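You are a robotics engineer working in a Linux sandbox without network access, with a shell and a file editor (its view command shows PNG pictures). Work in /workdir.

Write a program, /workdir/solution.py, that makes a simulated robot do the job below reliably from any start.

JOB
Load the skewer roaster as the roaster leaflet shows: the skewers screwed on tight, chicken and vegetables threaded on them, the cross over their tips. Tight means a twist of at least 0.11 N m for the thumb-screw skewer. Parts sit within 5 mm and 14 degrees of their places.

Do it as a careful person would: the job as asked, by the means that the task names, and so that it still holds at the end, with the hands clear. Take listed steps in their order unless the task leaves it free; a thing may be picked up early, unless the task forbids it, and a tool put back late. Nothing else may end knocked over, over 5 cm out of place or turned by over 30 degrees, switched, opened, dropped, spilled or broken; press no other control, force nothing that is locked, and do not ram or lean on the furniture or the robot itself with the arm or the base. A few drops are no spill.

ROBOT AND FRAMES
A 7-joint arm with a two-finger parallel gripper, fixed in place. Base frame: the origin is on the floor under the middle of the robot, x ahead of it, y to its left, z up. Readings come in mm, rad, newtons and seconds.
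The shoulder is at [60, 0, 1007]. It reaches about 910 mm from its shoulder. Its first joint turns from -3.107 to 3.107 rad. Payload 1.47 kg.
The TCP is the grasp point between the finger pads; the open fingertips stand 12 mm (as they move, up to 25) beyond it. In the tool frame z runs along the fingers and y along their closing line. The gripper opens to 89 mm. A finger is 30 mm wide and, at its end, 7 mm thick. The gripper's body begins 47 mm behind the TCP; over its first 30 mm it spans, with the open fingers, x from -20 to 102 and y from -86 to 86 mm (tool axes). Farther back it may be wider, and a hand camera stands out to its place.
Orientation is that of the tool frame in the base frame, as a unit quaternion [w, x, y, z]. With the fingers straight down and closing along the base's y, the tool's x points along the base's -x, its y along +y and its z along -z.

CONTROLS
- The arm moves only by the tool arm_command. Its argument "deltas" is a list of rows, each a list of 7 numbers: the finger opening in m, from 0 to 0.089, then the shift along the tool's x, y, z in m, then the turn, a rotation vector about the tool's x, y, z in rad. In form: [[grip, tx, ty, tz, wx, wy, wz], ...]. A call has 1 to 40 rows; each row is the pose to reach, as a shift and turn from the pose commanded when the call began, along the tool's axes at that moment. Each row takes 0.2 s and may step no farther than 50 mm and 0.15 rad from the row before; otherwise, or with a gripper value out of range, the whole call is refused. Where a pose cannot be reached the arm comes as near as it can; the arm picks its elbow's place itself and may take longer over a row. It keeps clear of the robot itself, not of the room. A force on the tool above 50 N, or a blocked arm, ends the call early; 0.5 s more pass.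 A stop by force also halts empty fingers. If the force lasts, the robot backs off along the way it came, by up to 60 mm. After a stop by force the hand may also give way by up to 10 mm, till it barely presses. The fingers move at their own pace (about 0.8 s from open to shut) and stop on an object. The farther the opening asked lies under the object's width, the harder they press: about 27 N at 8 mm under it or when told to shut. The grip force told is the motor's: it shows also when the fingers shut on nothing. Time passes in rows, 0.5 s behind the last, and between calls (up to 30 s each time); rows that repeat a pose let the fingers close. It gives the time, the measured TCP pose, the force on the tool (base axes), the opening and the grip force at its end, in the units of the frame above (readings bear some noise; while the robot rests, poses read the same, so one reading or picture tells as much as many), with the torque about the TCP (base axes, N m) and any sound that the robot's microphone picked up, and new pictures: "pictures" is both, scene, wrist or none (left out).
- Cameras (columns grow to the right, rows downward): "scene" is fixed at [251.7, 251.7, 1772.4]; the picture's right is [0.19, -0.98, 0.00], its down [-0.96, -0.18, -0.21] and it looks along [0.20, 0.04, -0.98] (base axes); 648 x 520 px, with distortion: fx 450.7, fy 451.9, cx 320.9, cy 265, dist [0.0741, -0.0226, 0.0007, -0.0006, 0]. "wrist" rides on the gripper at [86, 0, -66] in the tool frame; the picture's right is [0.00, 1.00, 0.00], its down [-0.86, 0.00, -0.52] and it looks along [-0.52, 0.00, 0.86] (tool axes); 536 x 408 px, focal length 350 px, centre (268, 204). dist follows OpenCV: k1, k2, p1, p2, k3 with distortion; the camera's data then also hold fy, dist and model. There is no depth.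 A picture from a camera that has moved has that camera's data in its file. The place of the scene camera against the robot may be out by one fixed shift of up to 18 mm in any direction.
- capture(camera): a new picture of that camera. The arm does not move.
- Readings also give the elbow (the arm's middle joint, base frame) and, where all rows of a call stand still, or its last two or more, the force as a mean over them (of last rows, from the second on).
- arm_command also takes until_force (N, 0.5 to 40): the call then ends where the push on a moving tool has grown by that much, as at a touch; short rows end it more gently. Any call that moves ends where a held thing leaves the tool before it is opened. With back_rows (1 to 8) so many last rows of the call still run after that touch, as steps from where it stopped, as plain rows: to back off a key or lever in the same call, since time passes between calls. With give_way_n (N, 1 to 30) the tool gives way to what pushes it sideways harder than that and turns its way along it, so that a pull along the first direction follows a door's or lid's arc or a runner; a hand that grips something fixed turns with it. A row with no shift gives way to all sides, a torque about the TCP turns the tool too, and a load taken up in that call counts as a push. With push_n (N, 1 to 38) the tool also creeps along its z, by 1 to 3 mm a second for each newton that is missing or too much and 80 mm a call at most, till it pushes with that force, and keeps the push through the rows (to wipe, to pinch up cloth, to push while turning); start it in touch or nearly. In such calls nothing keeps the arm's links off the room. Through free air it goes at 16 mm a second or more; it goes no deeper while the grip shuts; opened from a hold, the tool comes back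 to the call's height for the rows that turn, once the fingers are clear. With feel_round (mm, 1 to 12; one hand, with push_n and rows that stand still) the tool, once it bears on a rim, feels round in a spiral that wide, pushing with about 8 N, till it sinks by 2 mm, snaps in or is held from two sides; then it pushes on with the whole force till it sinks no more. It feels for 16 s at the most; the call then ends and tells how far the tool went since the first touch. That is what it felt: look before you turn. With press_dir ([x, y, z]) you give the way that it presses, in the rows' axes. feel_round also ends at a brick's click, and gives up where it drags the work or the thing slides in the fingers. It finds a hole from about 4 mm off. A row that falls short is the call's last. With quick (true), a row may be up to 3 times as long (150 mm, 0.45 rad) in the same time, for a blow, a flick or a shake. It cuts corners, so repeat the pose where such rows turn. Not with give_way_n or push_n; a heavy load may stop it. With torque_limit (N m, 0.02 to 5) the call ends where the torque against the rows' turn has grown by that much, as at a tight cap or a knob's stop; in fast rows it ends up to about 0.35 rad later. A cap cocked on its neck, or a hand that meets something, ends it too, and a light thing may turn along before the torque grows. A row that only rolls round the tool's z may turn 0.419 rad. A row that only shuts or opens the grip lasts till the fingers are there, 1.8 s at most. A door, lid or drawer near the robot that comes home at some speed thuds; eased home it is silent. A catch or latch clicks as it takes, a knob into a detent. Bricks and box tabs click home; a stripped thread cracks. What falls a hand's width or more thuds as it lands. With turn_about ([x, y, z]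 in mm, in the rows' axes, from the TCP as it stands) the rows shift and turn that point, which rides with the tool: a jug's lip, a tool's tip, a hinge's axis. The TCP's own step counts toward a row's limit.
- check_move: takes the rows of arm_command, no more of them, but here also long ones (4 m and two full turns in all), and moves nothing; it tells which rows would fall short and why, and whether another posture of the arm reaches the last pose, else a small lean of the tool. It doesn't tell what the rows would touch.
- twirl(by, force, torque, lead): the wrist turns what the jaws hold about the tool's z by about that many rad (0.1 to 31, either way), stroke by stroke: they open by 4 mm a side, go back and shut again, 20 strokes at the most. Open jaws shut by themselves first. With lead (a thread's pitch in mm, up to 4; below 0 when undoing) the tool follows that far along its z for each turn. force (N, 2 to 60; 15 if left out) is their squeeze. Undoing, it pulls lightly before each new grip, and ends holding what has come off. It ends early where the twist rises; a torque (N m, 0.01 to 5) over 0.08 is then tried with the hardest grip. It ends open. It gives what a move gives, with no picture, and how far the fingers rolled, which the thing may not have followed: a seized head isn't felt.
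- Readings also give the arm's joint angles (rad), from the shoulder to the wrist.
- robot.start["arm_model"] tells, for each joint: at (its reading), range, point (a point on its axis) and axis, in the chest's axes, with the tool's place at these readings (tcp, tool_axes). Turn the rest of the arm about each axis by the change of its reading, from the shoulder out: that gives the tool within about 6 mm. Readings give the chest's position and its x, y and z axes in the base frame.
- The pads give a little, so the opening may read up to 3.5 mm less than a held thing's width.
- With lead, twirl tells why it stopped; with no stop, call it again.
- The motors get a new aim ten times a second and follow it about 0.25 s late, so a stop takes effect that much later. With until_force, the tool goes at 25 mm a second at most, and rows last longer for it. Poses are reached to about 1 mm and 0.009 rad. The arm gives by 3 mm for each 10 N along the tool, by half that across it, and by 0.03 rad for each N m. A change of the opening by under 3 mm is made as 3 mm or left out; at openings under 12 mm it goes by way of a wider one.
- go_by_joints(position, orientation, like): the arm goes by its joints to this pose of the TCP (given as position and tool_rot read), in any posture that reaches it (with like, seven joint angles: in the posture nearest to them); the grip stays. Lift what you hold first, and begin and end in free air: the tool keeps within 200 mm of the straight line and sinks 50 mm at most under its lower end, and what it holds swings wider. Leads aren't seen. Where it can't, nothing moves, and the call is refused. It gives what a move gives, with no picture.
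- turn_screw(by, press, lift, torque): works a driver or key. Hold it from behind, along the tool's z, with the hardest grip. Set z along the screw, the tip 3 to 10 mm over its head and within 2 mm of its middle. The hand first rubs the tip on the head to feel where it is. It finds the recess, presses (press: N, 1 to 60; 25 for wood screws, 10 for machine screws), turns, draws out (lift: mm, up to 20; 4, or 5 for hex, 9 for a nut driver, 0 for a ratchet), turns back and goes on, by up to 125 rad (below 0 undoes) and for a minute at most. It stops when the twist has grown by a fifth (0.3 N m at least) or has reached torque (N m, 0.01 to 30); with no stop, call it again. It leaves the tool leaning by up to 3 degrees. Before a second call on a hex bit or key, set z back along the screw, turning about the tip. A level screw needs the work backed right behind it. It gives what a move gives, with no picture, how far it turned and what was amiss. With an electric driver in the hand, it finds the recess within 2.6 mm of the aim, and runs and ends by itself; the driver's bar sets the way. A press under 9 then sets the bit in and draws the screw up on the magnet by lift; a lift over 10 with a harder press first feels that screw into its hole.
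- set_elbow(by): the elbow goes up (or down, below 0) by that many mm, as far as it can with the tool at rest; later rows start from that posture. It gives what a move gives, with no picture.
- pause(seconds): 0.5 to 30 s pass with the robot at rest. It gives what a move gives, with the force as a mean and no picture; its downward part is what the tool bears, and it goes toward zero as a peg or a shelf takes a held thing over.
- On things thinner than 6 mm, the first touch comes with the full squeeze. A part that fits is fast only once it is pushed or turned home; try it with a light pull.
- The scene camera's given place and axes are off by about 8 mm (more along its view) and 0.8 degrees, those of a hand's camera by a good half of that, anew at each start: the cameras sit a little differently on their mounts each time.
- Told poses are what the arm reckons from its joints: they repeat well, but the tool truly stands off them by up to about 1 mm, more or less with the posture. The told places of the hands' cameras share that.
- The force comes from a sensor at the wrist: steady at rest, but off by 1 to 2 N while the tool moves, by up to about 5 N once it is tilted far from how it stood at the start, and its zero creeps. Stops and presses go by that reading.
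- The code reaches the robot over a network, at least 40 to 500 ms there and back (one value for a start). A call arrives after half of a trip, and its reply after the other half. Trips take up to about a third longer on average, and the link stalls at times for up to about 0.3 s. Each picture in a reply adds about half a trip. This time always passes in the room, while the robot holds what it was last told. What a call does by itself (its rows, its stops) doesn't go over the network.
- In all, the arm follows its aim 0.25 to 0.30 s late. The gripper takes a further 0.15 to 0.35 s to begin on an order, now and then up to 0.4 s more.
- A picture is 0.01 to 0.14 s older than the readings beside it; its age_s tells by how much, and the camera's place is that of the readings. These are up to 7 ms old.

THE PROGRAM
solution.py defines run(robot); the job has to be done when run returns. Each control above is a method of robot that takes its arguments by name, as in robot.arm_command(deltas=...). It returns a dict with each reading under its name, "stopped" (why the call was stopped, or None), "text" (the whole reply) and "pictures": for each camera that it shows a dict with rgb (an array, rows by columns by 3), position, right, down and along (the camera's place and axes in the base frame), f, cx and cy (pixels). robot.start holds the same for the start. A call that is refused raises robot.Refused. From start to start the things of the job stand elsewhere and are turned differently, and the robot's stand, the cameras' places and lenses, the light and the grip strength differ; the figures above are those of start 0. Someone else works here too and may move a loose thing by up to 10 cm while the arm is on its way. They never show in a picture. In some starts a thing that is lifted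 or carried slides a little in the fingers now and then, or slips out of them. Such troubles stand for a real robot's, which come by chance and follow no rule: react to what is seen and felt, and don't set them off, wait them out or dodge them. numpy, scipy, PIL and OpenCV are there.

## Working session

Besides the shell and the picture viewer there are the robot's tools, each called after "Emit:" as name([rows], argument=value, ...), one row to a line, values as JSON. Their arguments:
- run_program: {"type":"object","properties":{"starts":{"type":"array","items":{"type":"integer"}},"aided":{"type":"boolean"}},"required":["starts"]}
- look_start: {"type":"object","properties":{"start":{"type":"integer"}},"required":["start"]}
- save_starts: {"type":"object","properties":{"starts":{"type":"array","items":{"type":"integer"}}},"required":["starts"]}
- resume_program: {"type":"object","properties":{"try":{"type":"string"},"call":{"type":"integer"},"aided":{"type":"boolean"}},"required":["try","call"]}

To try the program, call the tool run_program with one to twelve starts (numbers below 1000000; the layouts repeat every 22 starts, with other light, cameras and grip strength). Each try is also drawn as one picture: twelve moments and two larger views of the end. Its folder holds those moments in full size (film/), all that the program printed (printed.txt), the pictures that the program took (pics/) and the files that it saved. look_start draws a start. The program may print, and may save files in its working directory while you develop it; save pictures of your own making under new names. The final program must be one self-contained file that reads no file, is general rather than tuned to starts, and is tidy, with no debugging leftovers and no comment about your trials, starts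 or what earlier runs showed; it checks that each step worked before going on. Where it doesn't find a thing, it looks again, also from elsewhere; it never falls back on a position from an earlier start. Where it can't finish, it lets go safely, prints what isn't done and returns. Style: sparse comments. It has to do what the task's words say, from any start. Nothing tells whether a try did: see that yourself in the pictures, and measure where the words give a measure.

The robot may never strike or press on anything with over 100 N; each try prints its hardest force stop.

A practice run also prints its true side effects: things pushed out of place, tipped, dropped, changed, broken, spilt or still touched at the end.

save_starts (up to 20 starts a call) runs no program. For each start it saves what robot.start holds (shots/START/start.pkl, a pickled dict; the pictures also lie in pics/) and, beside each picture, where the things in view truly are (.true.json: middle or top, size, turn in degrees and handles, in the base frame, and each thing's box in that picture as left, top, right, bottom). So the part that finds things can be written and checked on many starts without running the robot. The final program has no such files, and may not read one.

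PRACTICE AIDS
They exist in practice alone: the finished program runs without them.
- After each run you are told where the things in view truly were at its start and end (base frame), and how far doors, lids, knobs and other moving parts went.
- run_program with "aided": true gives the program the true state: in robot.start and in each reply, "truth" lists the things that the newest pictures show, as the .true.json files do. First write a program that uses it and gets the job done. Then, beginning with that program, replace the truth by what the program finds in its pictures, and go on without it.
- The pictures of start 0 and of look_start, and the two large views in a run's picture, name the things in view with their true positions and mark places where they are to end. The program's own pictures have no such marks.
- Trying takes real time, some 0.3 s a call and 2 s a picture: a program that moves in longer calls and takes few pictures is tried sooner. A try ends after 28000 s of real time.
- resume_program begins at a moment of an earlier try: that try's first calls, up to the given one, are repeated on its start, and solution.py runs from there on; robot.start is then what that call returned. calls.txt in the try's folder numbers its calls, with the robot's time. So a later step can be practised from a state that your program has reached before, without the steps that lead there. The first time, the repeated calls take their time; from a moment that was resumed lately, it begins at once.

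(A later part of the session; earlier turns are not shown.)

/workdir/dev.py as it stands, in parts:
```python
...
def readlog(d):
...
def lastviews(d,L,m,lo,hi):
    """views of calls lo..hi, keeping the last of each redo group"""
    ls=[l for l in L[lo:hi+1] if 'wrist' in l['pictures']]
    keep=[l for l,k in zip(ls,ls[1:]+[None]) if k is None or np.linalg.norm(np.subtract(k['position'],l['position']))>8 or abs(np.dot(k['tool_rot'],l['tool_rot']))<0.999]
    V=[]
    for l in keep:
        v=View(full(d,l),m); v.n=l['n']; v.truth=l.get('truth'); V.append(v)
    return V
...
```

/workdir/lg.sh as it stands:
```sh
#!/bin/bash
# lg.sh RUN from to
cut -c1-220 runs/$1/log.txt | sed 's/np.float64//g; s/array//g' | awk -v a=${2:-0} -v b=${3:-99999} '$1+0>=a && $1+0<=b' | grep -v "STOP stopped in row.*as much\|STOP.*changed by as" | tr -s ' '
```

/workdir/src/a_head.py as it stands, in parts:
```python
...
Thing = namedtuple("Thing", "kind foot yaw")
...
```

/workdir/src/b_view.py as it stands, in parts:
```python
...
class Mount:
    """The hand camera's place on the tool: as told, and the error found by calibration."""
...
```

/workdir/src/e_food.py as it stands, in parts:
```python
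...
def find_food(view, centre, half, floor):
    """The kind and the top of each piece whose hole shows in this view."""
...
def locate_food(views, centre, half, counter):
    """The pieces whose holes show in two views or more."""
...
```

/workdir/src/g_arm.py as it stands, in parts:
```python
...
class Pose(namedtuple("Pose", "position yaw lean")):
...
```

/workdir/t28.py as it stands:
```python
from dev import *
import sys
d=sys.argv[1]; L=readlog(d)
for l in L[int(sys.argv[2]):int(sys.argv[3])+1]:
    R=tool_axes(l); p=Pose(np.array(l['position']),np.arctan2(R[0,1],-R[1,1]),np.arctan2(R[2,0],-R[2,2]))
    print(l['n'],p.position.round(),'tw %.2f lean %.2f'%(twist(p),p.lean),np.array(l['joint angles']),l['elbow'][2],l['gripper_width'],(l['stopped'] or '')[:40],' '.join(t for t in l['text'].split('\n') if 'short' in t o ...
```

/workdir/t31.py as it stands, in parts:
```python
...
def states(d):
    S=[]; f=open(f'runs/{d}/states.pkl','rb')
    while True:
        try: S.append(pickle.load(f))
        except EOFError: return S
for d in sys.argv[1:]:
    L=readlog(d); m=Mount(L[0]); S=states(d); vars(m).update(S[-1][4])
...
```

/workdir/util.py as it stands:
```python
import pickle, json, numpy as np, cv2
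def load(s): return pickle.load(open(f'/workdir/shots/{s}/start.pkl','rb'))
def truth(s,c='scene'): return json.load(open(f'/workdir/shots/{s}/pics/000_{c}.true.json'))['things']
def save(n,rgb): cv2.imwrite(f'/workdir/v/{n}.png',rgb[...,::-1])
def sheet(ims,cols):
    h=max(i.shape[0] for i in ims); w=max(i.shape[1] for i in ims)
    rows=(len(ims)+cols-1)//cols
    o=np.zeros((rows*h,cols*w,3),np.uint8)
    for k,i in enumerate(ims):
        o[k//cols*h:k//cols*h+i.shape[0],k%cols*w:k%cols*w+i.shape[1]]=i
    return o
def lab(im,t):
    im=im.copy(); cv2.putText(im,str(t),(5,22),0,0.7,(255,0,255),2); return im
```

Emit:
run_program(starts=[73,74,75,76,78,79,80,81,82], aided=true)

```text
start 73: the program ran to its end; ended at 685 s after 246 calls; force stops 0; side effects: none; picture: runs/025_start73/film.png
truly, at the start (base frame, mm): spiced chicken chunk middle [345.0, 578.0, 758.0], turned -45.0 degrees; spiced chicken chunk middle [443.0, 645.0, 754.0], turned -111.0 degrees; red pepper chunk middle [397.0, 526.0, 752.0], turned -135.0 degrees; spiced chicken chunk middle [218.0, 471.0, 758.0], turned -154.0 degrees; spiced chicken chunk middle [349.0, 476.0, 758.0], turned 20.0 degrees; courgette round middle [346.0, 395.0, 752.0], turned 140.0 degrees; spiced chicken chunk middle [229.0, 583.0, 754.0], turned 146.0 degrees; spiced chicken chunk middle [299.0, 426.0, 758.0], turned 45.0 degrees; courgette round middle [303.0, 324.0, 752.0], turned -5.0 degrees; spiced chicken chunk middle [280.0, 635.0, 754.0], turned -147.0 degrees; spiced chicken chunk middle [250.0, 377.0, 758.0], turned 70.0 degrees; red pepper chunk middle [402.0, 423.0, 752.0], turned 15.0 degrees; top cross middle [726.0, 122.0, 761.0], turned -46.0 degrees; thumb-screw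 skewer middle [566.0, 39.0, 800.0], turned -46.0 degrees; thumb-screw skewer middle [635.0, -34.0, 800.0], turned -46.0 degrees; thumb-screw skewer middle [615.0, 86.0, 800.0], turned -46.0 degrees
truly, at the end (base frame, mm): spiced chicken chunk middle [345.0, 578.0, 758.0], turned -45.0 degrees; spiced chicken chunk middle [443.0, 645.0, 754.0], turned -111.0 degrees; red pepper chunk middle [397.0, 526.0, 752.0], turned -135.0 degrees; spiced chicken chunk middle [218.0, 471.0, 758.0], turned -154.0 degrees; spiced chicken chunk middle [349.0, 476.0, 758.0], turned 20.0 degrees; courgette round middle [346.0, 395.0, 752.0], turned 140.0 degrees; spiced chicken chunk middle [229.0, 583.0, 754.0], turned 146.0 degrees; spiced chicken chunk middle [299.0, 426.0, 758.0], turned 45.0 degrees; courgette round middle [303.0, 324.0, 752.0], turned -5.0 degrees; spiced chicken chunk middle [280.0, 635.0, 754.0], turned -147.0 degrees; spiced chicken chunk middle [250.0, 377.0, 758.0], turned 70.0 degrees; red pepper chunk middle [402.0, 423.0, 752.0], turned 15.0 degrees; top cross middle [726.0, 122.0, 761.0], turned -46.0 degrees; thumb-screw skewer middle [451.0, 267.0, 807.0], turned 133.0 degrees; thumb-screw skewer middle [508.0, 211.0, 807.0], turned 124.0 degrees; thumb-screw skewer middle [508.0, 324.0, 807.0], turned 118.0 degrees
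done

start 74: the program ran to its end; ended at 719 s after 287 calls; force stops 0; side effects: none; picture: runs/025_start74/film.png
truly, at the start (base frame, mm): spiced chicken chunk middle [310.0, 684.0, 758.0], turned -45.0 degrees; spiced chicken chunk middle [385.0, 709.0, 754.0], turned 70.0 degrees; red pepper chunk middle [371.0, 631.0, 752.0], turned -38.0 degrees; spiced chicken chunk middle [260.0, 635.0, 758.0], turned -20.0 degrees; spiced chicken chunk middle [313.0, 582.0, 758.0], turned 20.0 degrees; courgette round middle [317.0, 479.0, 752.0], turned -25.0 degrees; spiced chicken chunk middle [290.0, 788.0, 754.0], turned 14.0 degrees; spiced chicken chunk middle [264.0, 532.0, 758.0], turned 45.0 degrees; courgette round middle [279.0, 429.0, 752.0], turned 111.0 degrees; spiced chicken chunk middle [161.0, 536.0, 758.0], turned 30.0 degrees; spiced chicken chunk middle [214.0, 483.0, 758.0], turned 70.0 degrees; red pepper chunk middle [366.0, 529.0, 752.0], turned 15.0 degrees; top cross middle [677.0, 222.0, 761.0], turned -47.0 degrees; thumb-screw skewer middle [517.0, 139.0, 800.0], turned -47.0 degrees; thumb-screw skewer middle [586.0, 67.0, 800.0], turned -47.0 degrees; thumb-screw skewer middle [567.0, 186.0, 800.0], turned -47.0 degrees
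truly, at the end (base frame, mm): spiced chicken chunk middle [310.0, 684.0, 758.0], turned -45.0 degrees; spiced chicken chunk middle [385.0, 709.0, 754.0], turned 70.0 degrees; red pepper chunk middle [371.0, 631.0, 752.0], turned -38.0 degrees; spiced chicken chunk middle [260.0, 635.0, 758.0], turned -20.0 degrees; spiced chicken chunk middle [313.0, 582.0, 758.0], turned 20.0 degrees; courgette round middle [317.0, 479.0, 752.0], turned -25.0 degrees; spiced chicken chunk middle [290.0, 788.0, 754.0], turned 14.0 degrees; spiced chicken chunk middle [264.0, 532.0, 758.0], turned 45.0 degrees; courgette round middle [279.0, 429.0, 752.0], turned 111.0 degrees; red pepper chunk middle [366.0, 529.0, 752.0], turned 15.0 degrees; top cross middle [677.0, 222.0, 761.0], turned -47.0 degrees; thumb-screw skewer middle [416.0, 374.0, 807.0], turned 135.0 degrees; thumb-screw skewer middle [472.0, 317.0, 807.0], turned 138.0 degrees; thumb-screw skewer middle [472.0, 430.0, 807.0], turned 130.0 degrees; thumb-screw skewer middle [529.0, 373.0, 807.0], turned 118.0 degrees; cast-iron roaster dish middle [472.0, 373.0, 750.0], turned -45.0 degrees
done

start 75: the program ran to its end; ended at 1445 s after 537 calls; force stops 0; side effects: none; picture: runs/025_start75/film.png
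truly, at the start (base frame, mm): spiced chicken chunk middle [201.0, 699.0, 754.0], turned -147.0 degrees; spiced chicken chunk middle [455.0, 714.0, 754.0], turned 97.0 degrees; red pepper chunk middle [417.0, 573.0, 752.0], turned -45.0 degrees; spiced chicken chunk middle [137.0, 613.0, 754.0], turned 136.0 degrees; spiced chicken chunk middle [313.0, 594.0, 758.0], turned 127.0 degrees; courgette round middle [319.0, 473.0, 752.0], turned -25.0 degrees; spiced chicken chunk middle [212.0, 578.0, 758.0], turned 5.0 degrees; spiced chicken chunk middle [265.0, 526.0, 758.0], turned 45.0 degrees; courgette round middle [270.0, 423.0, 752.0], turned -5.0 degrees; spiced chicken chunk middle [163.0, 528.0, 758.0], turned 30.0 degrees; spiced chicken chunk middle [216.0, 476.0, 758.0], turned 70.0 degrees; red pepper chunk middle [368.0, 523.0, 752.0], turned 15.0 degrees; top cross middle [693.0, 237.0, 761.0], turned -51.0 degrees; thumb-screw skewer middle [528.0, 166.0, 800.0], turned -51.0 degrees; thumb-screw skewer middle [591.0, 89.0, 800.0], turned -51.0 degrees; thumb-screw skewer middle [580.0, 209.0, 800.0], turned -51.0 degrees
truly, at the end (base frame, mm): spiced chicken chunk middle [416.0, 373.0, 827.0], turned -136.0 degrees; spiced chicken chunk middle [455.0, 714.0, 754.0], turned 97.0 degrees; red pepper chunk middle [473.0, 317.0, 805.0], turned -133.0 degrees; spiced chicken chunk middle [473.0, 430.0, 827.0], turned 131.0 degrees; spiced chicken chunk middle [416.0, 373.0, 783.0], turned 141.0 degrees; courgette round middle [529.0, 374.0, 805.0], turned -54.0 degrees; spiced chicken chunk middle [472.0, 317.0, 783.0], turned -41.0 degrees; spiced chicken chunk middle [528.0, 372.0, 783.0], turned 54.0 degrees; courgette round middle [416.0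, 374.0, 805.0], turned 15.0 degrees; spiced chicken chunk middle [529.0, 374.0, 827.0], turned -44.0 degrees; spiced chicken chunk middle [473.0, 429.0, 783.0], turned 45.0 degrees; red pepper chunk middle [473.0, 430.0, 805.0], turned 43.0 degrees; top cross middle [693.0, 237.0, 761.0], turned -51.0 degrees; thumb-screw skewer middle [472.0, 430.0, 807.0], turned 123.0 degrees; thumb-screw skewer middle [529.0, 373.0, 807.0], turned 116.0 degrees; thumb-screw skewer middle [416.0, 373.0, 807.0], turned 124.0 degrees
stopped the chicken is not where it was

start 76: the program ran to its end; ended at 1446 s after 567 calls; force stops 0; side effects: none; picture: runs/025_start76/film.png
truly, at the start (base frame, mm): spiced chicken chunk middle [290.0, 503.0, 754.0], turned 49.0 degrees; spiced chicken chunk middle [589.0, 558.0, 754.0], turned 28.0 degrees; red pepper chunk middle [495.0, 420.0, 752.0], turned 127.0 degrees; spiced chicken chunk middle [235.0, 360.0, 758.0], turned 30.0 degrees; spiced chicken chunk middle [419.0, 405.0, 758.0], turned 20.0 degrees; courgette round middle [423.0, 303.0, 752.0], turned -25.0 degrees; spiced chicken chunk middle [484.0, 531.0, 754.0], turned 142.0 degrees; spiced chicken chunk middle [370.0, 356.0, 758.0], turned 45.0 degrees; courgette round middle [373.0, 253.0, 752.0], turned -5.0 degrees; spiced chicken chunk middle [363.0, 565.0, 754.0], turned -105.0 degrees; spiced chicken chunk middle [329.0, 313.0, 758.0], turned 137.0 degrees; red pepper chunk middle [472.0, 352.0, 752.0], turned 15.0 degrees; top cross middle [793.0, 49.0, 761.0], turned -41.0 degrees; thumb-screw skewer middle [641.0, -48.0, 800.0], turned -41.0 degrees; thumb-screw skewer middle [716.0, -114.0, 800.0], turned -41.0 degrees;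 thumb-screw skewer middle [686.0, 3.0, 800.0], turned -41.0 degrees
truly, at the end (base frame, mm): spiced chicken chunk middle [571.0, 251.0, 827.0], turned 45.0 degrees; spiced chicken chunk middle [573.0, 137.0, 827.0], turned -46.0 degrees; red pepper chunk middle [573.0, 137.0, 805.0], turned 134.0 degrees; spiced chicken chunk middle [630.0, 195.0, 827.0], turned 48.0 degrees; spiced chicken chunk middle [516.0, 193.0, 783.0], turned 46.0 degrees; courgette round middle [629.0, 195.0, 805.0], turned -60.0 degrees; spiced chicken chunk middle [573.0, 137.0, 783.0], turned 132.0 degrees; spiced chicken chunk middle [629.0, 195.0, 783.0], turned 45.0 degrees; courgette round middle [516.0, 193.0, 805.0], turned -3.0 degrees; spiced chicken chunk middle [516.0, 193.0, 827.0], turned -136.0 degrees; spiced chicken chunk middle [571.0, 251.0, 783.0], turned 131.0 degrees; red pepper chunk middle [571.0, 250.0, 805.0], turned 46.0 degrees; top cross middle [572.0, 195.0, 858.0], turned -43.0 degrees; thumb-screw skewer middle [516.0, 193.0, 807.0], turned 120.0 degrees; thumb-screw skewer middle [629.0, 195.0, 807.0], turned 117.0 degrees; thumb-screw skewer middle [571.0, 250.0, 807.0], turned -46.0 degrees
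done

start 78: the program ran to its end; ended at 1841 s after 718 calls; force stops 0; side effects: none; picture: runs/025_start78/film.png
truly, at the start (base frame, mm): spiced chicken chunk middle [197.0, 404.0, 758.0], turned -77.0 degrees; spiced chicken chunk middle [509.0, 651.0, 754.0], turned -136.0 degrees; red pepper chunk middle [430.0, 668.0, 748.0], turned 78.0 degrees; spiced chicken chunk middle [263.0, 621.0, 754.0], turned -27.0 degrees; spiced chicken chunk middle [350.0, 455.0, 758.0], turned 19.0 degrees; courgette round middle [351.0, 352.0, 752.0], turned -26.0 degrees; spiced chicken chunk middle [207.0, 566.0, 754.0], turned 154.0 degrees; spiced chicken chunk middle [299.0, 406.0, 758.0], turned 44.0 degrees; courgette round middle [301.0, 303.0, 752.0], turned -6.0 degrees; spiced chicken chunk middle [128.0, 467.0, 754.0], turned -147.0 degrees; spiced chicken chunk middle [249.0, 358.0, 758.0], turned 69.0 degrees; red pepper chunk middle [402.0, 400.0, 752.0], turned 14.0 degrees; top cross middle [717.0, 143.0, 761.0], turned -39.0 degrees; thumb-screw skewer middle [569.0, 40.0, 800.0], turned -39.0 degrees; thumb-screw skewer middle [646.0, -23.0, 800.0], turned -39.0 degrees; thumb-screw skewer middle [612.0, 93.0, 800.0], turned -39.0 degrees
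truly, at the end (base frame, mm): spiced chicken chunk middle [506.0, 210.0, 783.0], turned -135.0 degrees; spiced chicken chunk middle [505.0, 210.0, 827.0], turned -137.0 degrees; red pepper chunk middle [506.0, 211.0, 805.0], turned 42.0 degrees; spiced chicken chunk middle [507.0, 323.0, 827.0], turned -47.0 degrees; spiced chicken chunk middle [563.0, 265.0, 783.0], turned -141.0 degrees; courgette round middle [563.0, 266.0, 805.0], turned -41.0 degrees; spiced chicken chunk middle [563.0, 266.0, 827.0], turned 138.0 degrees; spiced chicken chunk middle [507.0, 324.0, 783.0], turned 56.0 degrees; courgette round middle [450.0, 268.0, 805.0], turned 17.0 degrees; spiced chicken chunk middle [450.0, 268.0, 827.0], turned 131.0 degrees; spiced chicken chunk middle [450.0, 268.0, 783.0], turned 42.0 degrees; red pepper chunk middle [507.0, 324.0, 805.0], turned -47.0 degrees; top cross middle [507.0, 267.0, 858.0], turned -46.0 degrees; thumb-screw skewer middle [449.0, 267.0, 807.0], turned -97.0 degrees; thumb-screw skewer middle [505.0, 210.0, 807.0], turned 127.0 degrees; thumb-screw skewer middle [507.0, 323.0, 807.0], turned 164.0 degrees
done

start 79: the program ran to its end; ended at 1014 s after 290 calls; force stops 0; side effects: none; picture: runs/025_start79/film.png
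truly, at the start (base frame, mm): spiced chicken chunk middle [263.0, 614.0, 754.0], turned 71.0 degrees; spiced chicken chunk middle [440.0, 575.0, 754.0], turned -127.0 degrees; red pepper chunk middle [362.0, 672.0, 748.0], turned -84.0 degrees; spiced chicken chunk middle [132.0, 398.0, 758.0], turned -104.0 degrees; spiced chicken chunk middle [327.0, 441.0, 758.0], turned 91.0 degrees; courgette round middle [317.0, 338.0, 752.0], turned -25.0 degrees; spiced chicken chunk middle [307.0, 561.0, 758.0], turned 29.0 degrees; spiced chicken chunk middle [264.0, 391.0, 758.0], turned 45.0 degrees; courgette round middle [267.0, 288.0, 752.0], turned -5.0 degrees; spiced chicken chunk middle [122.0, 485.0, 754.0], turned -179.0 degrees; spiced chicken chunk middle [196.0, 344.0, 758.0], turned 43.0 degrees; red pepper chunk middle [366.0, 387.0, 752.0], turned 15.0 degrees; top cross middle [659.0, 117.0, 761.0], turned -167.0 degrees; thumb-screw skewer middle [525.0, 8.0, 800.0], turned -46.0 degrees; thumb-screw skewer middle [594.0, -64.0, 800.0], turned -46.0 degrees; thumb-screw skewer middle [574.0, 55.0, 800.0], turned -46.0 degrees
truly, at the end (base frame, mm): spiced chicken chunk middle [263.0, 614.0, 754.0], turned 71.0 degrees; spiced chicken chunk middle [440.0, 575.0, 754.0], turned -127.0 degrees; red pepper chunk middle [362.0, 672.0, 748.0], turned -84.0 degrees; spiced chicken chunk middle [132.0, 398.0, 758.0], turned -104.0 degrees; spiced chicken chunk middle [327.0, 441.0, 758.0], turned 91.0 degrees; courgette round middle [317.0, 338.0, 752.0], turned -25.0 degrees; spiced chicken chunk middle [307.0, 561.0, 758.0], turned 29.0 degrees; spiced chicken chunk middle [264.0, 391.0, 758.0], turned 45.0 degrees; courgette round middle [267.0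, 288.0, 752.0], turned -5.0 degrees; spiced chicken chunk middle [122.0, 485.0, 754.0], turned -179.0 degrees; spiced chicken chunk middle [196.0, 344.0, 758.0], turned 43.0 degrees; red pepper chunk middle [366.0, 387.0, 752.0], turned 15.0 degrees; top cross middle [659.0, 117.0, 761.0], turned -167.0 degrees; thumb-screw skewer middle [415.0, 230.0, 807.0], turned 131.0 degrees; thumb-screw skewer middle [471.0, 287.0, 807.0], turned -169.0 degrees; thumb-screw skewer middle [623.0, 42.0, 801.0], turned -3.0 degrees
stopped no skewer was found within reach

start 80: the program ran to its end; ended at 2329 s after 806 calls; force stops 0; side effects: none; picture: runs/025_start80/film.png
truly, at the start (base frame, mm): spiced chicken chunk middle [553.0, 165.0, 758.0], turned -90.0 degrees; spiced chicken chunk middle [702.0, 100.0, 754.0], turned 65.0 degrees; red pepper chunk middle [553.0, 15.0, 752.0], turned -90.0 degrees; spiced chicken chunk middle [493.0, 252.0, 754.0], turned 84.0 degrees; spiced chicken chunk middle [515.0, 81.0, 758.0], turned -102.0 degrees; courgette round middle [413.0, 15.0, 752.0], turned -70.0 degrees; spiced chicken chunk middle [420.0, 247.0, 754.0], turned -175.0 degrees; spiced chicken chunk middle [413.0, 90.0, 758.0], turned 0.0 degrees; courgette round middle [343.0, 15.0, 752.0], turned -50.0 degrees; spiced chicken chunk middle [325.0, 89.0, 758.0], turned -82.0 degrees; red pepper chunk middle [483.0, 15.0, 752.0], turned -30.0 degrees; top cross middle [498.0, -419.0, 761.0], turned -94.0 degrees; thumb-screw skewer middle [329.0, -356.0, 800.0], turned -94.0 degrees; thumb-screw skewer middle [322.0, -456.0, 800.0], turned -94.0 degrees; thumb-screw skewer middle [397.0, -361.0, 800.0], turned -94.0 degrees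; thumb-screw skewer middle [390.0, -461.0, 800.0], turned -94.0 degrees
truly, at the end (base frame, mm): spiced chicken chunk middle [489.0, -129.0, 827.0], turned -91.0 degrees; spiced chicken chunk middle [488.0, -209.0, 827.0], turned -1.0 degrees; red pepper chunk middle [488.0, -130.0, 805.0], turned -87.0 degrees; spiced chicken chunk middle [408.0, -209.0, 827.0], turned 92.0 degrees; spiced chicken chunk middle [488.0, -129.0, 783.0], turned -92.0 degrees; courgette round middle [409.0, -129.0, 805.0], turned -104.0 degrees; spiced chicken chunk middle [408.0, -129.0, 827.0], turned 179.0 degrees; spiced chicken chunk middle [407.0, -208.0, 783.0], turned -85.0 degrees; courgette round middle [487.0, -210.0, 805.0], turned -47.0 degrees; spiced chicken chunk middle [488.0, -210.0, 783.0], turned -91.0 degrees; spiced chicken chunk middle [408.0, -129.0, 783.0], turned -93.0 degrees; red pepper chunk middle [407.0, -209.0, 805.0], turned -1.0 degrees; top cross middle [448.0, -169.0, 858.0], turned -76.0 degrees; thumb-screw skewer middle [408.0, -129.0, 807.0], turned 86.0 degrees; thumb-screw skewer middle [407.0, -209.0, 807.0], turned -143.0 degrees; thumb-screw skewer middle [488.0, -130.0, 807.0], turned 85.0 degrees
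done

start 81: the program ran to its end; ended at 1348 s after 442 calls; force stops 0; side effects: none; picture: runs/025_start81/film.png
truly, at the start (base frame, mm): spiced chicken chunk middle [553.0, 115.0, 758.0], turned -90.0 degrees; spiced chicken chunk middle [662.0, 69.0, 754.0], turned -143.0 degrees; red pepper chunk middle [553.0, -35.0, 752.0], turned -90.0 degrees; spiced chicken chunk middle [483.0, 115.0, 758.0], turned -65.0 degrees; spiced chicken chunk middle [483.0, 40.0, 758.0], turned -25.0 degrees; courgette round middle [415.0, -24.0, 752.0], turned 86.0 degrees; spiced chicken chunk middle [412.0, 203.0, 754.0], turned 52.0 degrees; spiced chicken chunk middle [413.0, 40.0, 758.0], turned 0.0 degrees; courgette round middle [343.0, -35.0, 752.0], turned -50.0 degrees; spiced chicken chunk middle [424.0, 128.0, 758.0], turned -8.0 degrees; spiced chicken chunk middle [341.0, 51.0, 758.0], turned -69.0 degrees; red pepper chunk middle [496.0, -57.0, 752.0], turned 166.0 degrees; top cross middle [497.0, -486.0, 761.0], turned -95.0 degrees; thumb-screw skewer middle [330.0, -420.0, 800.0], turned -95.0 degrees; thumb-screw skewer middle [320.0, -520.0, 800.0], turned -95.0 degrees; thumb-screw skewer middle [397.0, -426.0, 800.0], turned -95.0 degrees
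truly, at the end (base frame, mm): spiced chicken chunk middle [662.0, 69.0, 754.0], turned -143.0 degrees; spiced chicken chunk middle [465.0, -422.0, 792.0], turned -45.0 degrees; spiced chicken chunk middle [412.0, 203.0, 754.0], turned 52.0 degrees; spiced chicken chunk middle [434.0, -433.0, 775.0], turned 32.0 degrees; courgette round middle [375.0, -381.0, 771.0], turned -92.0 degrees; spiced chicken chunk middle [403.0, -408.0, 775.0], turned -46.0 degrees; spiced chicken chunk middle [332.0, -448.0, 758.0], turned 50.0 degrees; thumb-screw skewer middle [408.0, -183.0, 807.0], turned 79.0 degrees; thumb-screw skewer middle [488.0, -184.0, 807.0], turned -40.0 degrees; white tray middle [457.0, -331.0, 822.0], turned -129.0 degrees; cast-iron roaster dish middle [448.0, -223.0, 750.0], turned -90.0 degrees; roaster leaflet middle [739.0, -283.0, 873.0], turned -96.0 degrees; steel tray middle [429.0, -481.0, 745.0], turned -95.0 degrees
stopped the dish is lost

start 82: the program ran to its end; ended at 1780 s after 669 calls; force stops 0; side effects: none; picture: runs/025_start82/film.png
truly, at the start (base frame, mm): spiced chicken chunk middle [238.0, 539.0, 758.0], turned 122.0 degrees; spiced chicken chunk middle [381.0, 601.0, 754.0], turned 162.0 degrees; red pepper chunk middle [381.0, 470.0, 752.0], turned -42.0 degrees; spiced chicken chunk middle [247.0, 674.0, 754.0], turned -138.0 degrees; spiced chicken chunk middle [279.0, 469.0, 758.0], turned 23.0 degrees; courgette round middle [288.0, 367.0, 752.0], turned -22.0 degrees; spiced chicken chunk middle [119.0, 537.0, 754.0], turned 45.0 degrees; spiced chicken chunk middle [232.0, 417.0, 758.0], turned 48.0 degrees; courgette round middle [241.0, 315.0, 752.0], turned -2.0 degrees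; spiced chicken chunk middle [172.0, 590.0, 754.0], turned 21.0 degrees; spiced chicken chunk middle [185.0, 365.0, 758.0], turned 73.0 degrees; red pepper chunk middle [334.0, 418.0, 752.0], turned 18.0 degrees; top cross middle [648.0, 116.0, 761.0], turned -45.0 degrees; thumb-screw skewer middle [490.0, 29.0, 800.0], turned -45.0 degrees; thumb-screw skewer middle [561.0, -41.0, 800.0], turned -45.0 degrees; thumb-screw skewer middle [538.0, 77.0, 800.0], turned -45.0 degrees
truly, at the end (base frame, mm): spiced chicken chunk middle [494.0, 266.0, 827.0], turned 135.0 degrees; spiced chicken chunk middle [437.0, 210.0, 783.0], turned 132.0 degrees; red pepper chunk middle [437.0, 210.0, 805.0], turned -47.0 degrees; spiced chicken chunk middle [437.0, 210.0, 827.0], turned -135.0 degrees; spiced chicken chunk middle [437.0, 322.0, 783.0], turned 49.0 degrees; courgette round middle [494.0, 266.0, 805.0], turned -20.0 degrees; spiced chicken chunk middle [381.0, 267.0, 827.0], turned 48.0 degrees; spiced chicken chunk middle [493.0, 267.0, 783.0], turned 54.0 degrees; courgette round middle [380.0, 266.0, 805.0], turned -63.0 degrees; spiced chicken chunk middle [437.0, 322.0, 827.0], turned -45.0 degrees; spiced chicken chunk middle [381.0, 267.0, 783.0], turned -47.0 degrees; red pepper chunk middle [437.0, 323.0, 805.0], turned -48.0 degrees; top cross middle [436.0, 266.0, 858.0], turned -45.0 degrees; thumb-screw skewer middle [380.0, 267.0, 807.0], turned 138.0 degrees; thumb-screw skewer middle [437.0, 210.0, 807.0], turned 129.0 degrees; thumb-screw skewer middle [437.0, 323.0, 807.0], turned 119.0 degrees
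done
```

```bash
cd /workdir; ./lg.sh 025_start81 0 9999 | grep -v "refine\|track\|tighten [-0-9]\| pull \| stud \| grip [0-9]" | grep -v "redo \[[- ]*[0-2]\.[0-9]* *[- ]*[0-2]\.[0-9]* *[- ]*[0-2]\." | cut -c1-170 | sed -n '1,150p'
```

```text
0 START 81 /workdir/runs/025_start81
0 == find_dish
6 dish Fit(x=([ 448.33, -219.35, 739.43, 0.79]), support=(0.9832953682611997), seen=np.int64(1317)) [ 0.81 -3.21 -1.89]
6 == take_stock
10 survey [590.95 33.15 739.43] ['co', 'ch', 'co', 'ch', 'ch', 'pe', 'pe', 'ch', 'ch', 'ch', 'ch']
20 survey [ 305.7 -471.85 739.43] ['sk', 'sk', 'sk', 'sk', 'cr']
20 leaflet [ 646.12 -283.46 739.43] -0.095 0.766
20 == screw_on 0
29 take [ 397.63 -425.76 743.36] twist 0.115 lean 0.0 room 24.475 ERR [ 0.63 0.24 -0.64] 5
35 FAKE drop skewer
35 TROUBLE fake drop
39 == screw_on 0
43 dish again [0.17 0.01 0.5 0. ] 0.998
50 survey [ 454.7 -321.1 739.43] ['sk', 'cr']
50 lying 0.951 Thing(kind='skewer', foot=([ 444.4 , -312.3 , 752.28]), yaw=(1.5184364492350666))
54 lying close 0.94 Thing(kind='skewer', foot=([ 446.49, -316.29, 752.28]), yaw=(1.4660765716752369))
54 lying grasp 4 ((-0.07528730513945188), Pose(position=([ 446.09, -320.14, 773.17]), yaw=(1.4660765716752369), lean=(0.25000000000000006)), (0.25000000000000006))
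71 survey [ 449.06 -219.69 746.43] ['pe', 'pe', 'co']
71 lying 0.964 Thing(kind='skewer', foot=([ 464. , -221.93, 752.28]), yaw=(5.707226654021458))
75 lying close 0.903 Thing(kind='skewer', foot=([ 461.83, -220.68, 752.28]), yaw=(5.759586531581287))
75 lying grasp 32 ((1.6955), Pose(position=([ 467.73, -224.09, 774.28]), yaw=(5.759586531581287), lean=(-0.45)), (1.1))
90 survey [ 448.86 -219. 746.43] ['co', 'pe', 'pe', 'sk']
94 take [ 441.56 -213.69 745.39] twist -0.013 lean 0.0 room 59.312 ERR [ 0.56 0.31 -0.61] 8
106 take [ 449.15 -219.33 744.94] twist -0.01 lean 0.0 room 61.595 ERR [ 0.15 0.67 -1.06] 9
118 == run_down 0
176 == screw_on 1
180 take [ 330.02 -419.21 743.35] twist -0.049 lean 0.0 room 33.283 ERR [ 0.02 0.79 -0.65] 5
194 == run_down 1
235 == screw_on 3
239 take [ 388.26 -525.48 743.96] twist -0.035 lean 0.0 room 10.479 ERR [68.26 -5.48 -0.04] 5
246 FAKE drop skewer
246 TROUBLE fake drop
248 == screw_on 3
252 dish again [-0.7 -0.04 0.59 -0. ] 0.96
259 survey [ 459.1 -393.2 739.43] ['sk', 'cr']
259 lying 0.838 Thing(kind='skewer', foot=([ 415.65, -469.17, 752.28]), yaw=(4.084070449666731))
262 lying close 0.499 Thing(kind='skewer', foot=([ 396.3 , -450.28, 752.28]), yaw=(3.351032163829113))
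262 lying 0.821 Thing(kind='skewer', foot=([ 409.39, -437.07, 752.28]), yaw=(2.9321531433504737))
265 lying close 0.455 Thing(kind='skewer', foot=([ 415.93, -472.73, 752.28]), yaw=(4.084070449666731))
265 lying 0.763 Thing(kind='skewer', foot=([ 467.9 , -458.27, 752.28]), yaw=(2.303834612632515))
269 take [ 320.79 -518.99 743.39] twist 0.058 lean 0.0 room 85.549 ERR [ 0.79 1.01 -0.61] 5
284 == run_down 3
326 == screw_on 2
330 survey [475.21 70.2 739.43] ['ch', 'ch', 'co', 'ch', 'ch', 'ch', 'ch', 'ch', 'ch', 'co', 'pe', 'pe']
330 lying 0.791 Thing(kind='skewer', foot=([534.14, -77.08, 752.28]), yaw=(6.126105674500097))
334 lying close 0.697 Thing(kind='skewer', foot=([538.33, -75.42, 752.28]), yaw=(6.073745796940266))
334 lying grasp 29 ((1.4006289807063277), Pose(position=([542.86, -76.38, 773.55]), yaw=(6.073745796940266), lean=(-0.3)), (1.1))
338 TROUBLE the skewer is not in the fingers
340 == screw_on 2
344 dish again [ 0.08 -0.33 0.34 -0. ] 0.979
352 survey [543.7 -76.8 739.43] ['co', 'co', 'pe', 'ch', 'pe', 'ch', 'ch', 'ch', 'ch']
352 lying 0.755 Thing(kind='skewer', foot=([469.31, 91.69, 752.28]), yaw=(1.8325957145940461))
356 survey [475.29 69.87 739.43] ['co', 'ch', 'ch', 'ch', 'ch', 'pe', 'ch', 'pe', 'ch', 'ch', 'ch', 'co']
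356 lying 0.793 Thing(kind='skewer', foot=([537.28, -74.1 , 752.28]), yaw=(6.126105674500097))
359 lying close 0.746 Thing(kind='skewer', foot=([539.98, -73.4 , 752.28]), yaw=(6.073745796940266))
359 lying grasp 29 ((1.4452221141026829), Pose(position=([544.51, -74.36, 773.55]), yaw=(6.073745796940266), lean=(-0.3)), (1.1))
364 STOP stopped in row 3: the held thing left the tool; the commanded pose is 
364 TROUBLE the arm was stopped: stopped in row 3: the held thing left the tool; the commanded pose is now the measured one
366 == screw_on 2
369 dish again [ 0.2 -0.07 0.46 -0. ] 0.966
375 survey [544.8 -73.2 739.43] ['co', 'co', 'pe', 'pe', 'ch', 'ch', 'ch', 'ch', 'ch']
375 lying 0.772 Thing(kind='skewer', foot=([468.96, 91.02, 752.28]), yaw=(1.8325957145940461))
378 survey [475.48 69.8 739.43] ['ch', 'co', 'co', 'ch', 'ch', 'ch', 'ch', 'pe', 'pe', 'ch', 'ch', 'ch']
378 lying 0.832 Thing(kind='skewer', foot=([538.97, -67.59, 752.28]), yaw=(6.178465552059927))
381 lying close 0.726 Thing(kind='skewer', foot=([540.2 , -67.78, 752.28]), yaw=(6.126105674500097))
381 lying grasp 29 ((1.4477713503930407), Pose(position=([544.77, -68.51, 773.55]), yaw=(6.126105674500097), lean=(-0.3)), (1.1))
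386 STOP stopped in row 3: the held thing left the tool; the commanded pose is 
386 TROUBLE the arm was stopped: stopped in row 3: the held thing left the tool; the commanded pose is now the measured one
388 == screw_on 2
391 dish again [-0.03 0.11 0.6 -0. ] 0.982
402 survey [544.9 -69.7 739.43] ['co', 'pe', 'co', 'pe', 'ch', 'ch', 'ch', 'ch', 'ch']
402 lying 0.758 Thing(kind='skewer', foot=([445.2 , 38.69, 752.28]), yaw=(3.4033920413889427))
407 survey [475.45 69.92 739.43] ['ch', 'ch', 'ch', 'ch', 'co', 'ch', 'ch', 'ch', 'ch', 'co', 'pe', 'pe']
407 lying 0.79 Thing(kind='skewer', foot=([540.58, -63.88, 752.28]), yaw=(6.178465552059927))
411 lying close 0.731 Thing(kind='skewer', foot=([530.49, -41.48, 752.28]), yaw=(3.822271061867582))
411 lying 0.819 Thing(kind='skewer', foot=([454.21, -67.6 , 752.28]), yaw=(3.2986722862692828))
414 lying close 0.743 Thing(kind='skewer', foot=([470.79, -70.1 , 752.28]), yaw=(3.4557519189487724))
414 lying grasp 13 ((-0.04963789972027081), Pose(position=([473.01, -69.38, 772.19]), yaw=(6.5973445725385655), lean=(-0.14999999999999997)), (-0.14999999999999997))
420 STOP stopped in row 18: the held thing left the tool; the commanded pose is
420 TROUBLE the arm was stopped: stopped in row 18: the held thing left the tool; the commanded pose is now the measured one
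422 == screw_on 2
425 dish again [ 0.39 -4.02 0.16 -0.02] 0.473
425 TROUBLE the dish is lost
427 == screw_on 2
430 dish again [195.8 30.51 0.19 -0.15] 0.231
430 TROUBLE the dish is lost
432 == screw_on 2
435 dish again [ 0.22 -4.3 0.01 -0.02] 0.417
435 TROUBLE the dish is lost
437 == screw_on 2
440 dish again [196.12 30.1 0.22 0.02] 0.224
440 TROUBLE the dish is lost
442 END calls 442 sim 1347.8 cpu 268.875
```

View /workdir/runs/025_start81/film.png

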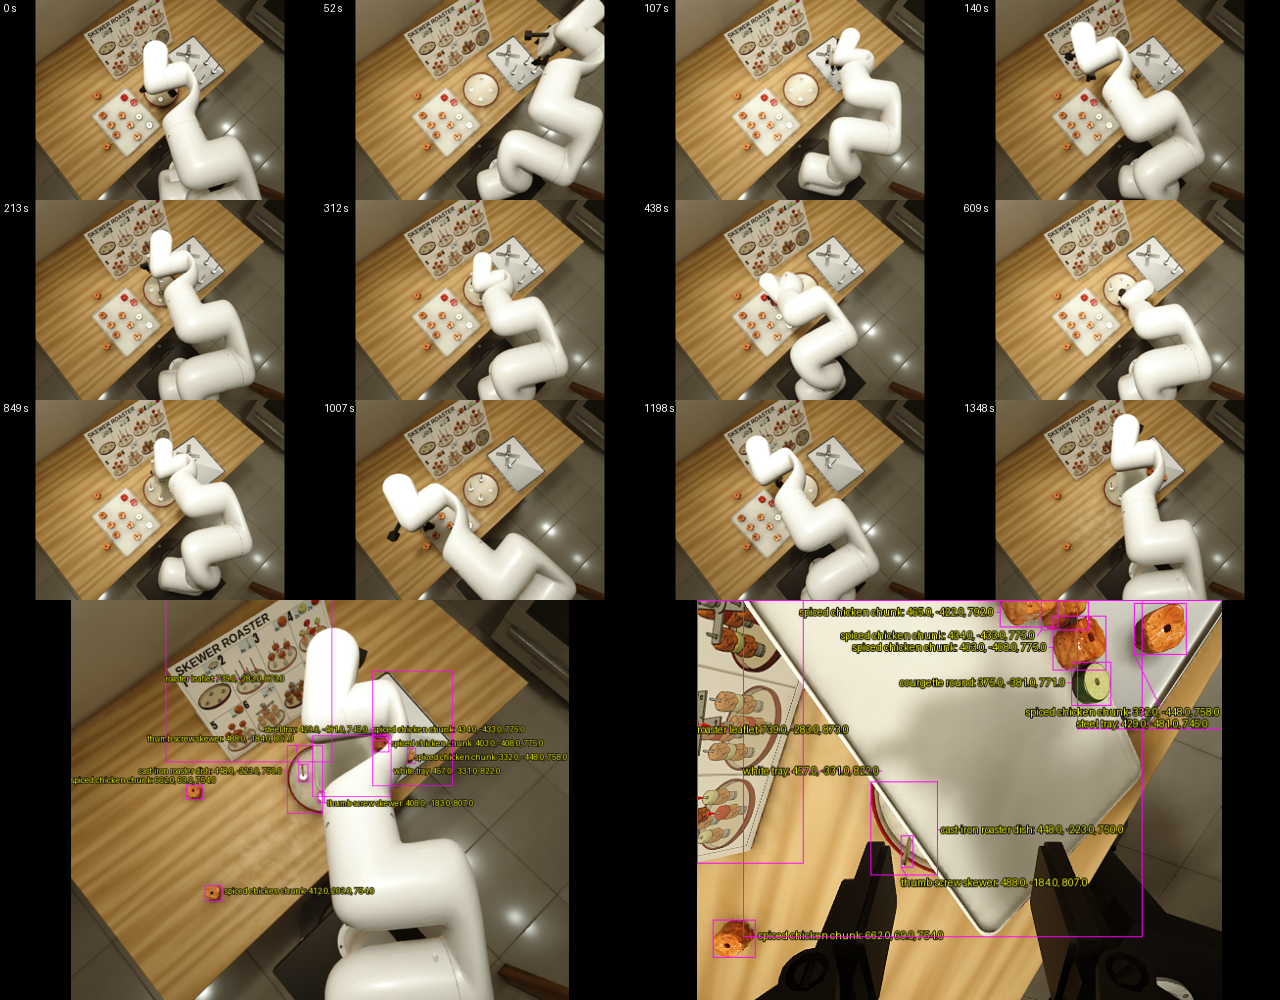

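```bash
cd /workdir && cat > lq.sh <<'E'
#!/bin/bash
./lg.sh "$@" | grep -v "refine\|track\|tighten [-0-9]\| pull \| stud \| grip [0-9]" | grep -v "redo \[[- ]*[0-2]\.[0-9]* *[- ]*[0-2]\.[0-9]* *[- ]*[0-2]\." | sed 's/Thing(kind=//; s/foot=//; s/Pose(position=//; s/\(\.[0-9][0-9]\)[0-9]*/\1/g' | cut -c1-150
E
chmod +x lq.sh; ./lq.sh 025_start75 410 470; echo; ./lg.sh 025_start75 | grep "in hand 1" | cut -c1-125; echo; ./lq.sh 025_start80 730 999
```

```text
413 FAKE slide
418 down [ 0.48 0.57 -0.12] lowest -4.0 twist -0.10
421 == thread 2 chicken
425 take [200.49 699.53 740.56] twist -0.78 lean 0.05 room 98.81 ERR [-0.51 0.53 0.56] 2
429 FAKE slide
435 down [ 0.43 0.65 -0.69] lowest -4.0 twist -0.04
438 == thread 3 chicken
440 TROUBLE the chicken is not where it was
443 == thread 3 chicken
448 dish again [-0.19 0.13 0.88 -0.01] 0.82
453 survey [265.9 578.39 740.42] ['ch']
456 TROUBLE the chicken is not where it was
459 == thread 3 chicken
460 redo [ -0.81 -0.48 -40.02] 0.00
461 redo [ -1.71 -2.88 -32.02] 0.00
462 redo [ -1.91 -3.28 -25.92] 0.00
464 dish again [0. 0.17 0.75 0. ] 0.79
467 survey [265.9 578.56 740.42] ['ch']
469 TROUBLE the chicken is not where it was

24 in hand 1 [-0.01 0.01 13.29] [0.46 0.81 0.84] grip 4.8 26.6 TRUE [-0.06 -1.18 -0.73] tilt 0
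102 in hand 1 [ 0. 0.02 14.84] [0.54 0.7 0.67] grip 4.8 26.1 TRUE [ 0.02 -1.33 0.37] tilt 0
156 in hand 1 [ 0. -0.02 12.14] [0.53 0.88 0.88] grip 4.8 26.5 TRUE [55.26 56.23 15.04] tilt 0
218 in hand 1 [-0.04 0.05 12.22] [0.42 0.84 0.9 ] grip 4.8 26.5 TRUE [-0.57 -0.95 0.44] tilt 0
275 in hand 1 [0.01 0.03 5.69] [0.1 0.75 0. ] grip 36.8 5.3 TRUE [-0.01 0.13 0.07] tilt 0
290 in hand 1 [0.03 0.02 8.06] [0.05 0.75 0.25] grip 36.8 5.4 TRUE [-0.39 -0.03 0.66] tilt 0
304 in hand 1 [ 0.05 -0.03 10.98] [0.15 0.05 0.5 ] grip 36.3 6.5 TRUE [0.29 0.29 0.39] tilt 0
319 in hand 1 [-0.01 0.03 14.66] [0.05 0.2 0.85] grip 36.8 6.1 TRUE [-0.29 0.15 0.4 ] tilt 0
333 in hand 1 [0.02 0. 7.2 ] [0.05 0.9 0. ] grip 36.3 9.5 TRUE [0.05 0.52 0.5 ] tilt 0
348 in hand 1 [-0.01 0.05 7.96] [0.2 0.8 0.05] grip 37.2 4.6 TRUE [0.13 0.3 0.98] tilt 0
366 in hand 1 [-0.03 0.04 7. ] [0.05 0.8 0.15] grip 34.0 5.1 TRUE [-0.21 -0.24 -0.17] tilt 0
381 in hand 1 [-0.01 0.02 5.44] [0. 0.85 0.2 ] grip 37.2 4.9 TRUE [ 0.02 0.46 -0.05] tilt 0
399 in hand 1 [-0.03 -0. 8.2 ] [0.25 0.95 0.15] grip 36.8 6.2 TRUE [0.44 0.19 0.67] tilt 0
414 in hand 1 [-0.02 0.03 7.74] [0.35 0.8 0.05] grip 36.8 4.6 TRUE [-0.69 0.37 0.87] tilt 0
431 in hand 1 [-0.43 0. 8.19] [0.15 0.85 0.3 ] grip 36.8 4.8 TRUE [-0.11 0.17 0.7 ] tilt 0

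730 survey [ 558.5 -151.5 739.21] ['ch']
734 take [ 585.61 -122.43 739.24] twist -0.12 lean 0.15 room 11.55 ERR [ 0.61 0.57 -0.76] -1
748 take [515.56 82.54 743.85] twist 0.04 lean 0.0 room 50.85 ERR [ 0.56 0.54 -0.15] 1
758 down [ 0.38 -0.13 0.85] lowest -4.0 twist 0.45
761 == cap
764 take [ 499.63 -417.72 743.74] twist -0.09 lean 0.0 room 44.44 ERR [ 0.63 0.28 -0.26] 45
769 STOP stopped in row 7: the held thing left the tool; the commanded pose is 
769 TROUBLE the arm was stopped: stopped in row 7: the held thing left the tool; the commanded pose is now the measured one
771 == cap
774 dish again [0.62 0.63 0.5 0.23] 0.90
777 survey [ 493. -308. 739.21] ['cr']
780 take [ 497.17 -348.84 747.85] twist 0.11 lean 0.0 room 33.62 ERR [1.17 1.16 3.85] 45
792 take [ 500.1 -417.29 743.53] twist 0.00 lean 0.0 room 35.16 ERR [ 1.1 0.71 -0.47] -44
802 down [-0.07 -0.28 1.57] lowest 1.5 twist 0.12
806 cross [ 0.26 0.29 -0.02 0.01] [ 0.01 -0. ] 0.83
806 END calls 806 sim 2328.2 cpu 166.10
```

```bash
cd /workdir && python t28.py 025_start75 438 441 | cut -c1-110; cat > t32.py <<'E'
from dev import *
from t31 import states
d='025_start75'; L=readlog(d); m=Mount(L[0]); S=states(d); vars(m).update(S[-1][4])
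V=lastviews(d,L,m,439,440)
c=np.array([455,714,740.])
for v in V: print(v.n, v.place, find_food(v,c,130,744))
print(locate_food(V,c,130,740.4))
save('a',np.hstack([v.rgb.astype(np.uint8) for v in V]))
E
sed -i 's/^for d in sys.argv\[1:\]:/for d in sys.argv[1:] if __name__=="__main__" else []:/' t31.py; python t32.py
```

```text
438 [439. 396. 973.] tw -0.04 lean 0.00 [ 0.91  0.26 -0.11  1.7   0.03  1.19  0.02] 1276.8 46.4  
439 [420. 702. 857.] tw -0.73 lean 0.50 [ 1.3   1.11 -0.28  0.82 -0.14  0.89  0.92] 1092.2 88.8  
440 [453. 682. 917.] tw 0.52 lean 0.50 [ 0.8   0.97  0.38  0.94 -0.04  0.85 -0.6 ] 1131.9 88.8  
441 [453. 682. 917.] tw 0.52 lean 0.50 [ 0.8   0.97  0.38  0.94 -0.04  0.84 -0.6 ] 1131.9 88.8  
439 [464.69 719.05 951.34] [('chicken', array([455.29, 713.21, 772.  ]))]
440 [ 454.02  729.95 1011.24] [('chicken', array([454.98, 714.39, 772.  ]))]
[Thing(kind='chicken', foot=array([454.73, 714.34, 737.13]), yaw=np.float64(0.19409867855682103))]
```

View /workdir/v/a.png

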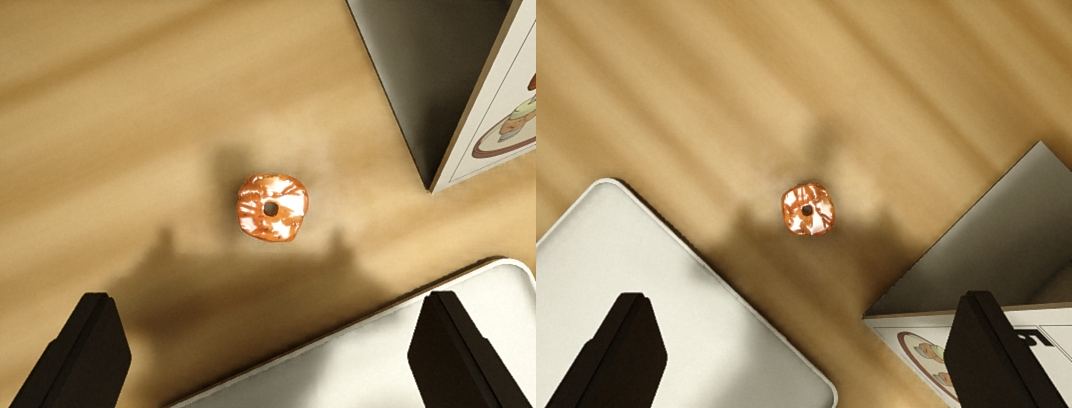

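```bash
cd /workdir && ./lq.sh 025_start79 20 999 | grep -v "== \|dish again\|down" | head -75; grep -h "lying close" runs/02[0-5]*/log.txt | grep skewer | awk '{printf "%s ", $4}'
```

```text
23 take [572.98 55.14 741.9 ] twist -0.10 lean 0.0 room 19.90 ERR [-1.02 0.14 -2.1 ] -44
29 FAKE drop skewer
29 TROUBLE fake drop
41 survey [536.6 178.7 738.59] ['sk', 'cr']
46 take [554.21 143.76 738.3 ] twist -0.02 lean 0.0 room 43.98 ERR [-0.79 -0.24 -1.7 ] -24
60 take [470.49 230.22 743.88] twist 0.01 lean 0.0 room 61.36 ERR [-0.51 -0.78 -2.12] -40
120 take [524.17 7.86 742.13] twist -0.01 lean 0.0 room 34.28 ERR [-0.83 -0.14 -1.87] -44
179 take [642.5 -16.93 741.5 ] twist 0.02 lean 0.0 room 20.11 ERR [48.5 47.07 -2.5 ] -44
185 FAKE drop skewer
185 TROUBLE fake drop
198 survey [607.4 102. 738.59] ['sk', 'cr']
198 lying 0.86 'skewer', ([631.44, 12.02, 751.44]), yaw=(4.81))
201 lying close 0.52 'skewer', ([608.97, 13.81, 751.44]), yaw=(4.29))
201 lying 0.77 'skewer', ([601.69, 26.89, 751.44]), yaw=(3.87))
204 take [593.54 -63.96 741.61] twist 0.11 lean 0.0 room 93.89 ERR [-0.46 0.04 -2.39] -44
258 survey [267.67 437.57 738.59] ['ch', 'ch', 'ch', 'co', 'ch', 'ch', 'ch', 'ch', 'pe', 'co', 'pe']
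258 lying 0.75 'skewer', ([146.34, 349.43, 751.44]), yaw=(2.56))
261 survey [673.06 22.78 738.59] ['cr']
261 lying 0.76 'skewer', ([583.83, 42.81, 751.44]), yaw=(3.29))
264 survey [393.7 602.36 738.59] ['ch', 'ch', 'pe', 'ch', 'ch', 'ch', 'pe']
264 lying 0.68 'skewer', ([289.42, 606.24, 751.44]), yaw=(5.91))
268 survey [840.7 145. 738.59] ['cr']
268 lying 0.68 'skewer', ([675.81, 94.41, 751.44]), yaw=(5.75))
272 survey [103.51 490.78 738.59] ['ch', 'ch', 'ch', 'ch', 'ch', 'ch', 'ch']
272 lying 0.75 'skewer', ([259.8 , 571.91, 751.44]), yaw=(4.08))
277 survey [ 722.49 -142.56 738.59] []
277 lying 0.62 'skewer', ([599.99, 68.15, 751.44]), yaw=(2.56))
284 survey [427.46 188.24 738.59] ['co', 'co', 'pe', 'cr']
284 lying 0.81 'skewer', ([633.21, 19.84, 751.44]), yaw=(4.92))
288 lying close 0.41 'skewer', ([621.93, 5.95, 751.44]), yaw=(4.24))
288 lying 0.74 'skewer', ([651.47, 90.38, 751.44]), yaw=(4.08))
288 TROUBLE no skewer was found within reach
290 END calls 290 sim 1014.2 cpu 206.65
1.0 0.92 0.988 0.931 0.998 1.014 0.981 0.944 1.019 0.52 0.41 0.987 0.94 0.903 0.499 0.455 0.697 0.746 0.726 0.731 0.743 1.013 0.986 
```

```bash
cd /workdir && cat > t33.py <<'E'
from dev import *
from t31 import states
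ims=[]
for d,ns in (('025_start79',(199,201)),('025_start81',(260,262))):
    L=readlog(d); m=Mount(L[0]); S=states(d); vars(m).update(S[-1][4])
    V=lastviews(d,L,m,*ns)
    ims.append(np.hstack([V[0].rgb.astype(np.uint8),V[-1].rgb.astype(np.uint8)]))
    print([(t['name'],t['centre'],t['tilt'],t['yaw']) for t in V[-1].truth if 'skewer' in t['name'] and t['tilt']>3])
save('a',np.vstack(ims))
E
python t33.py
```

```text
[]
[]
```

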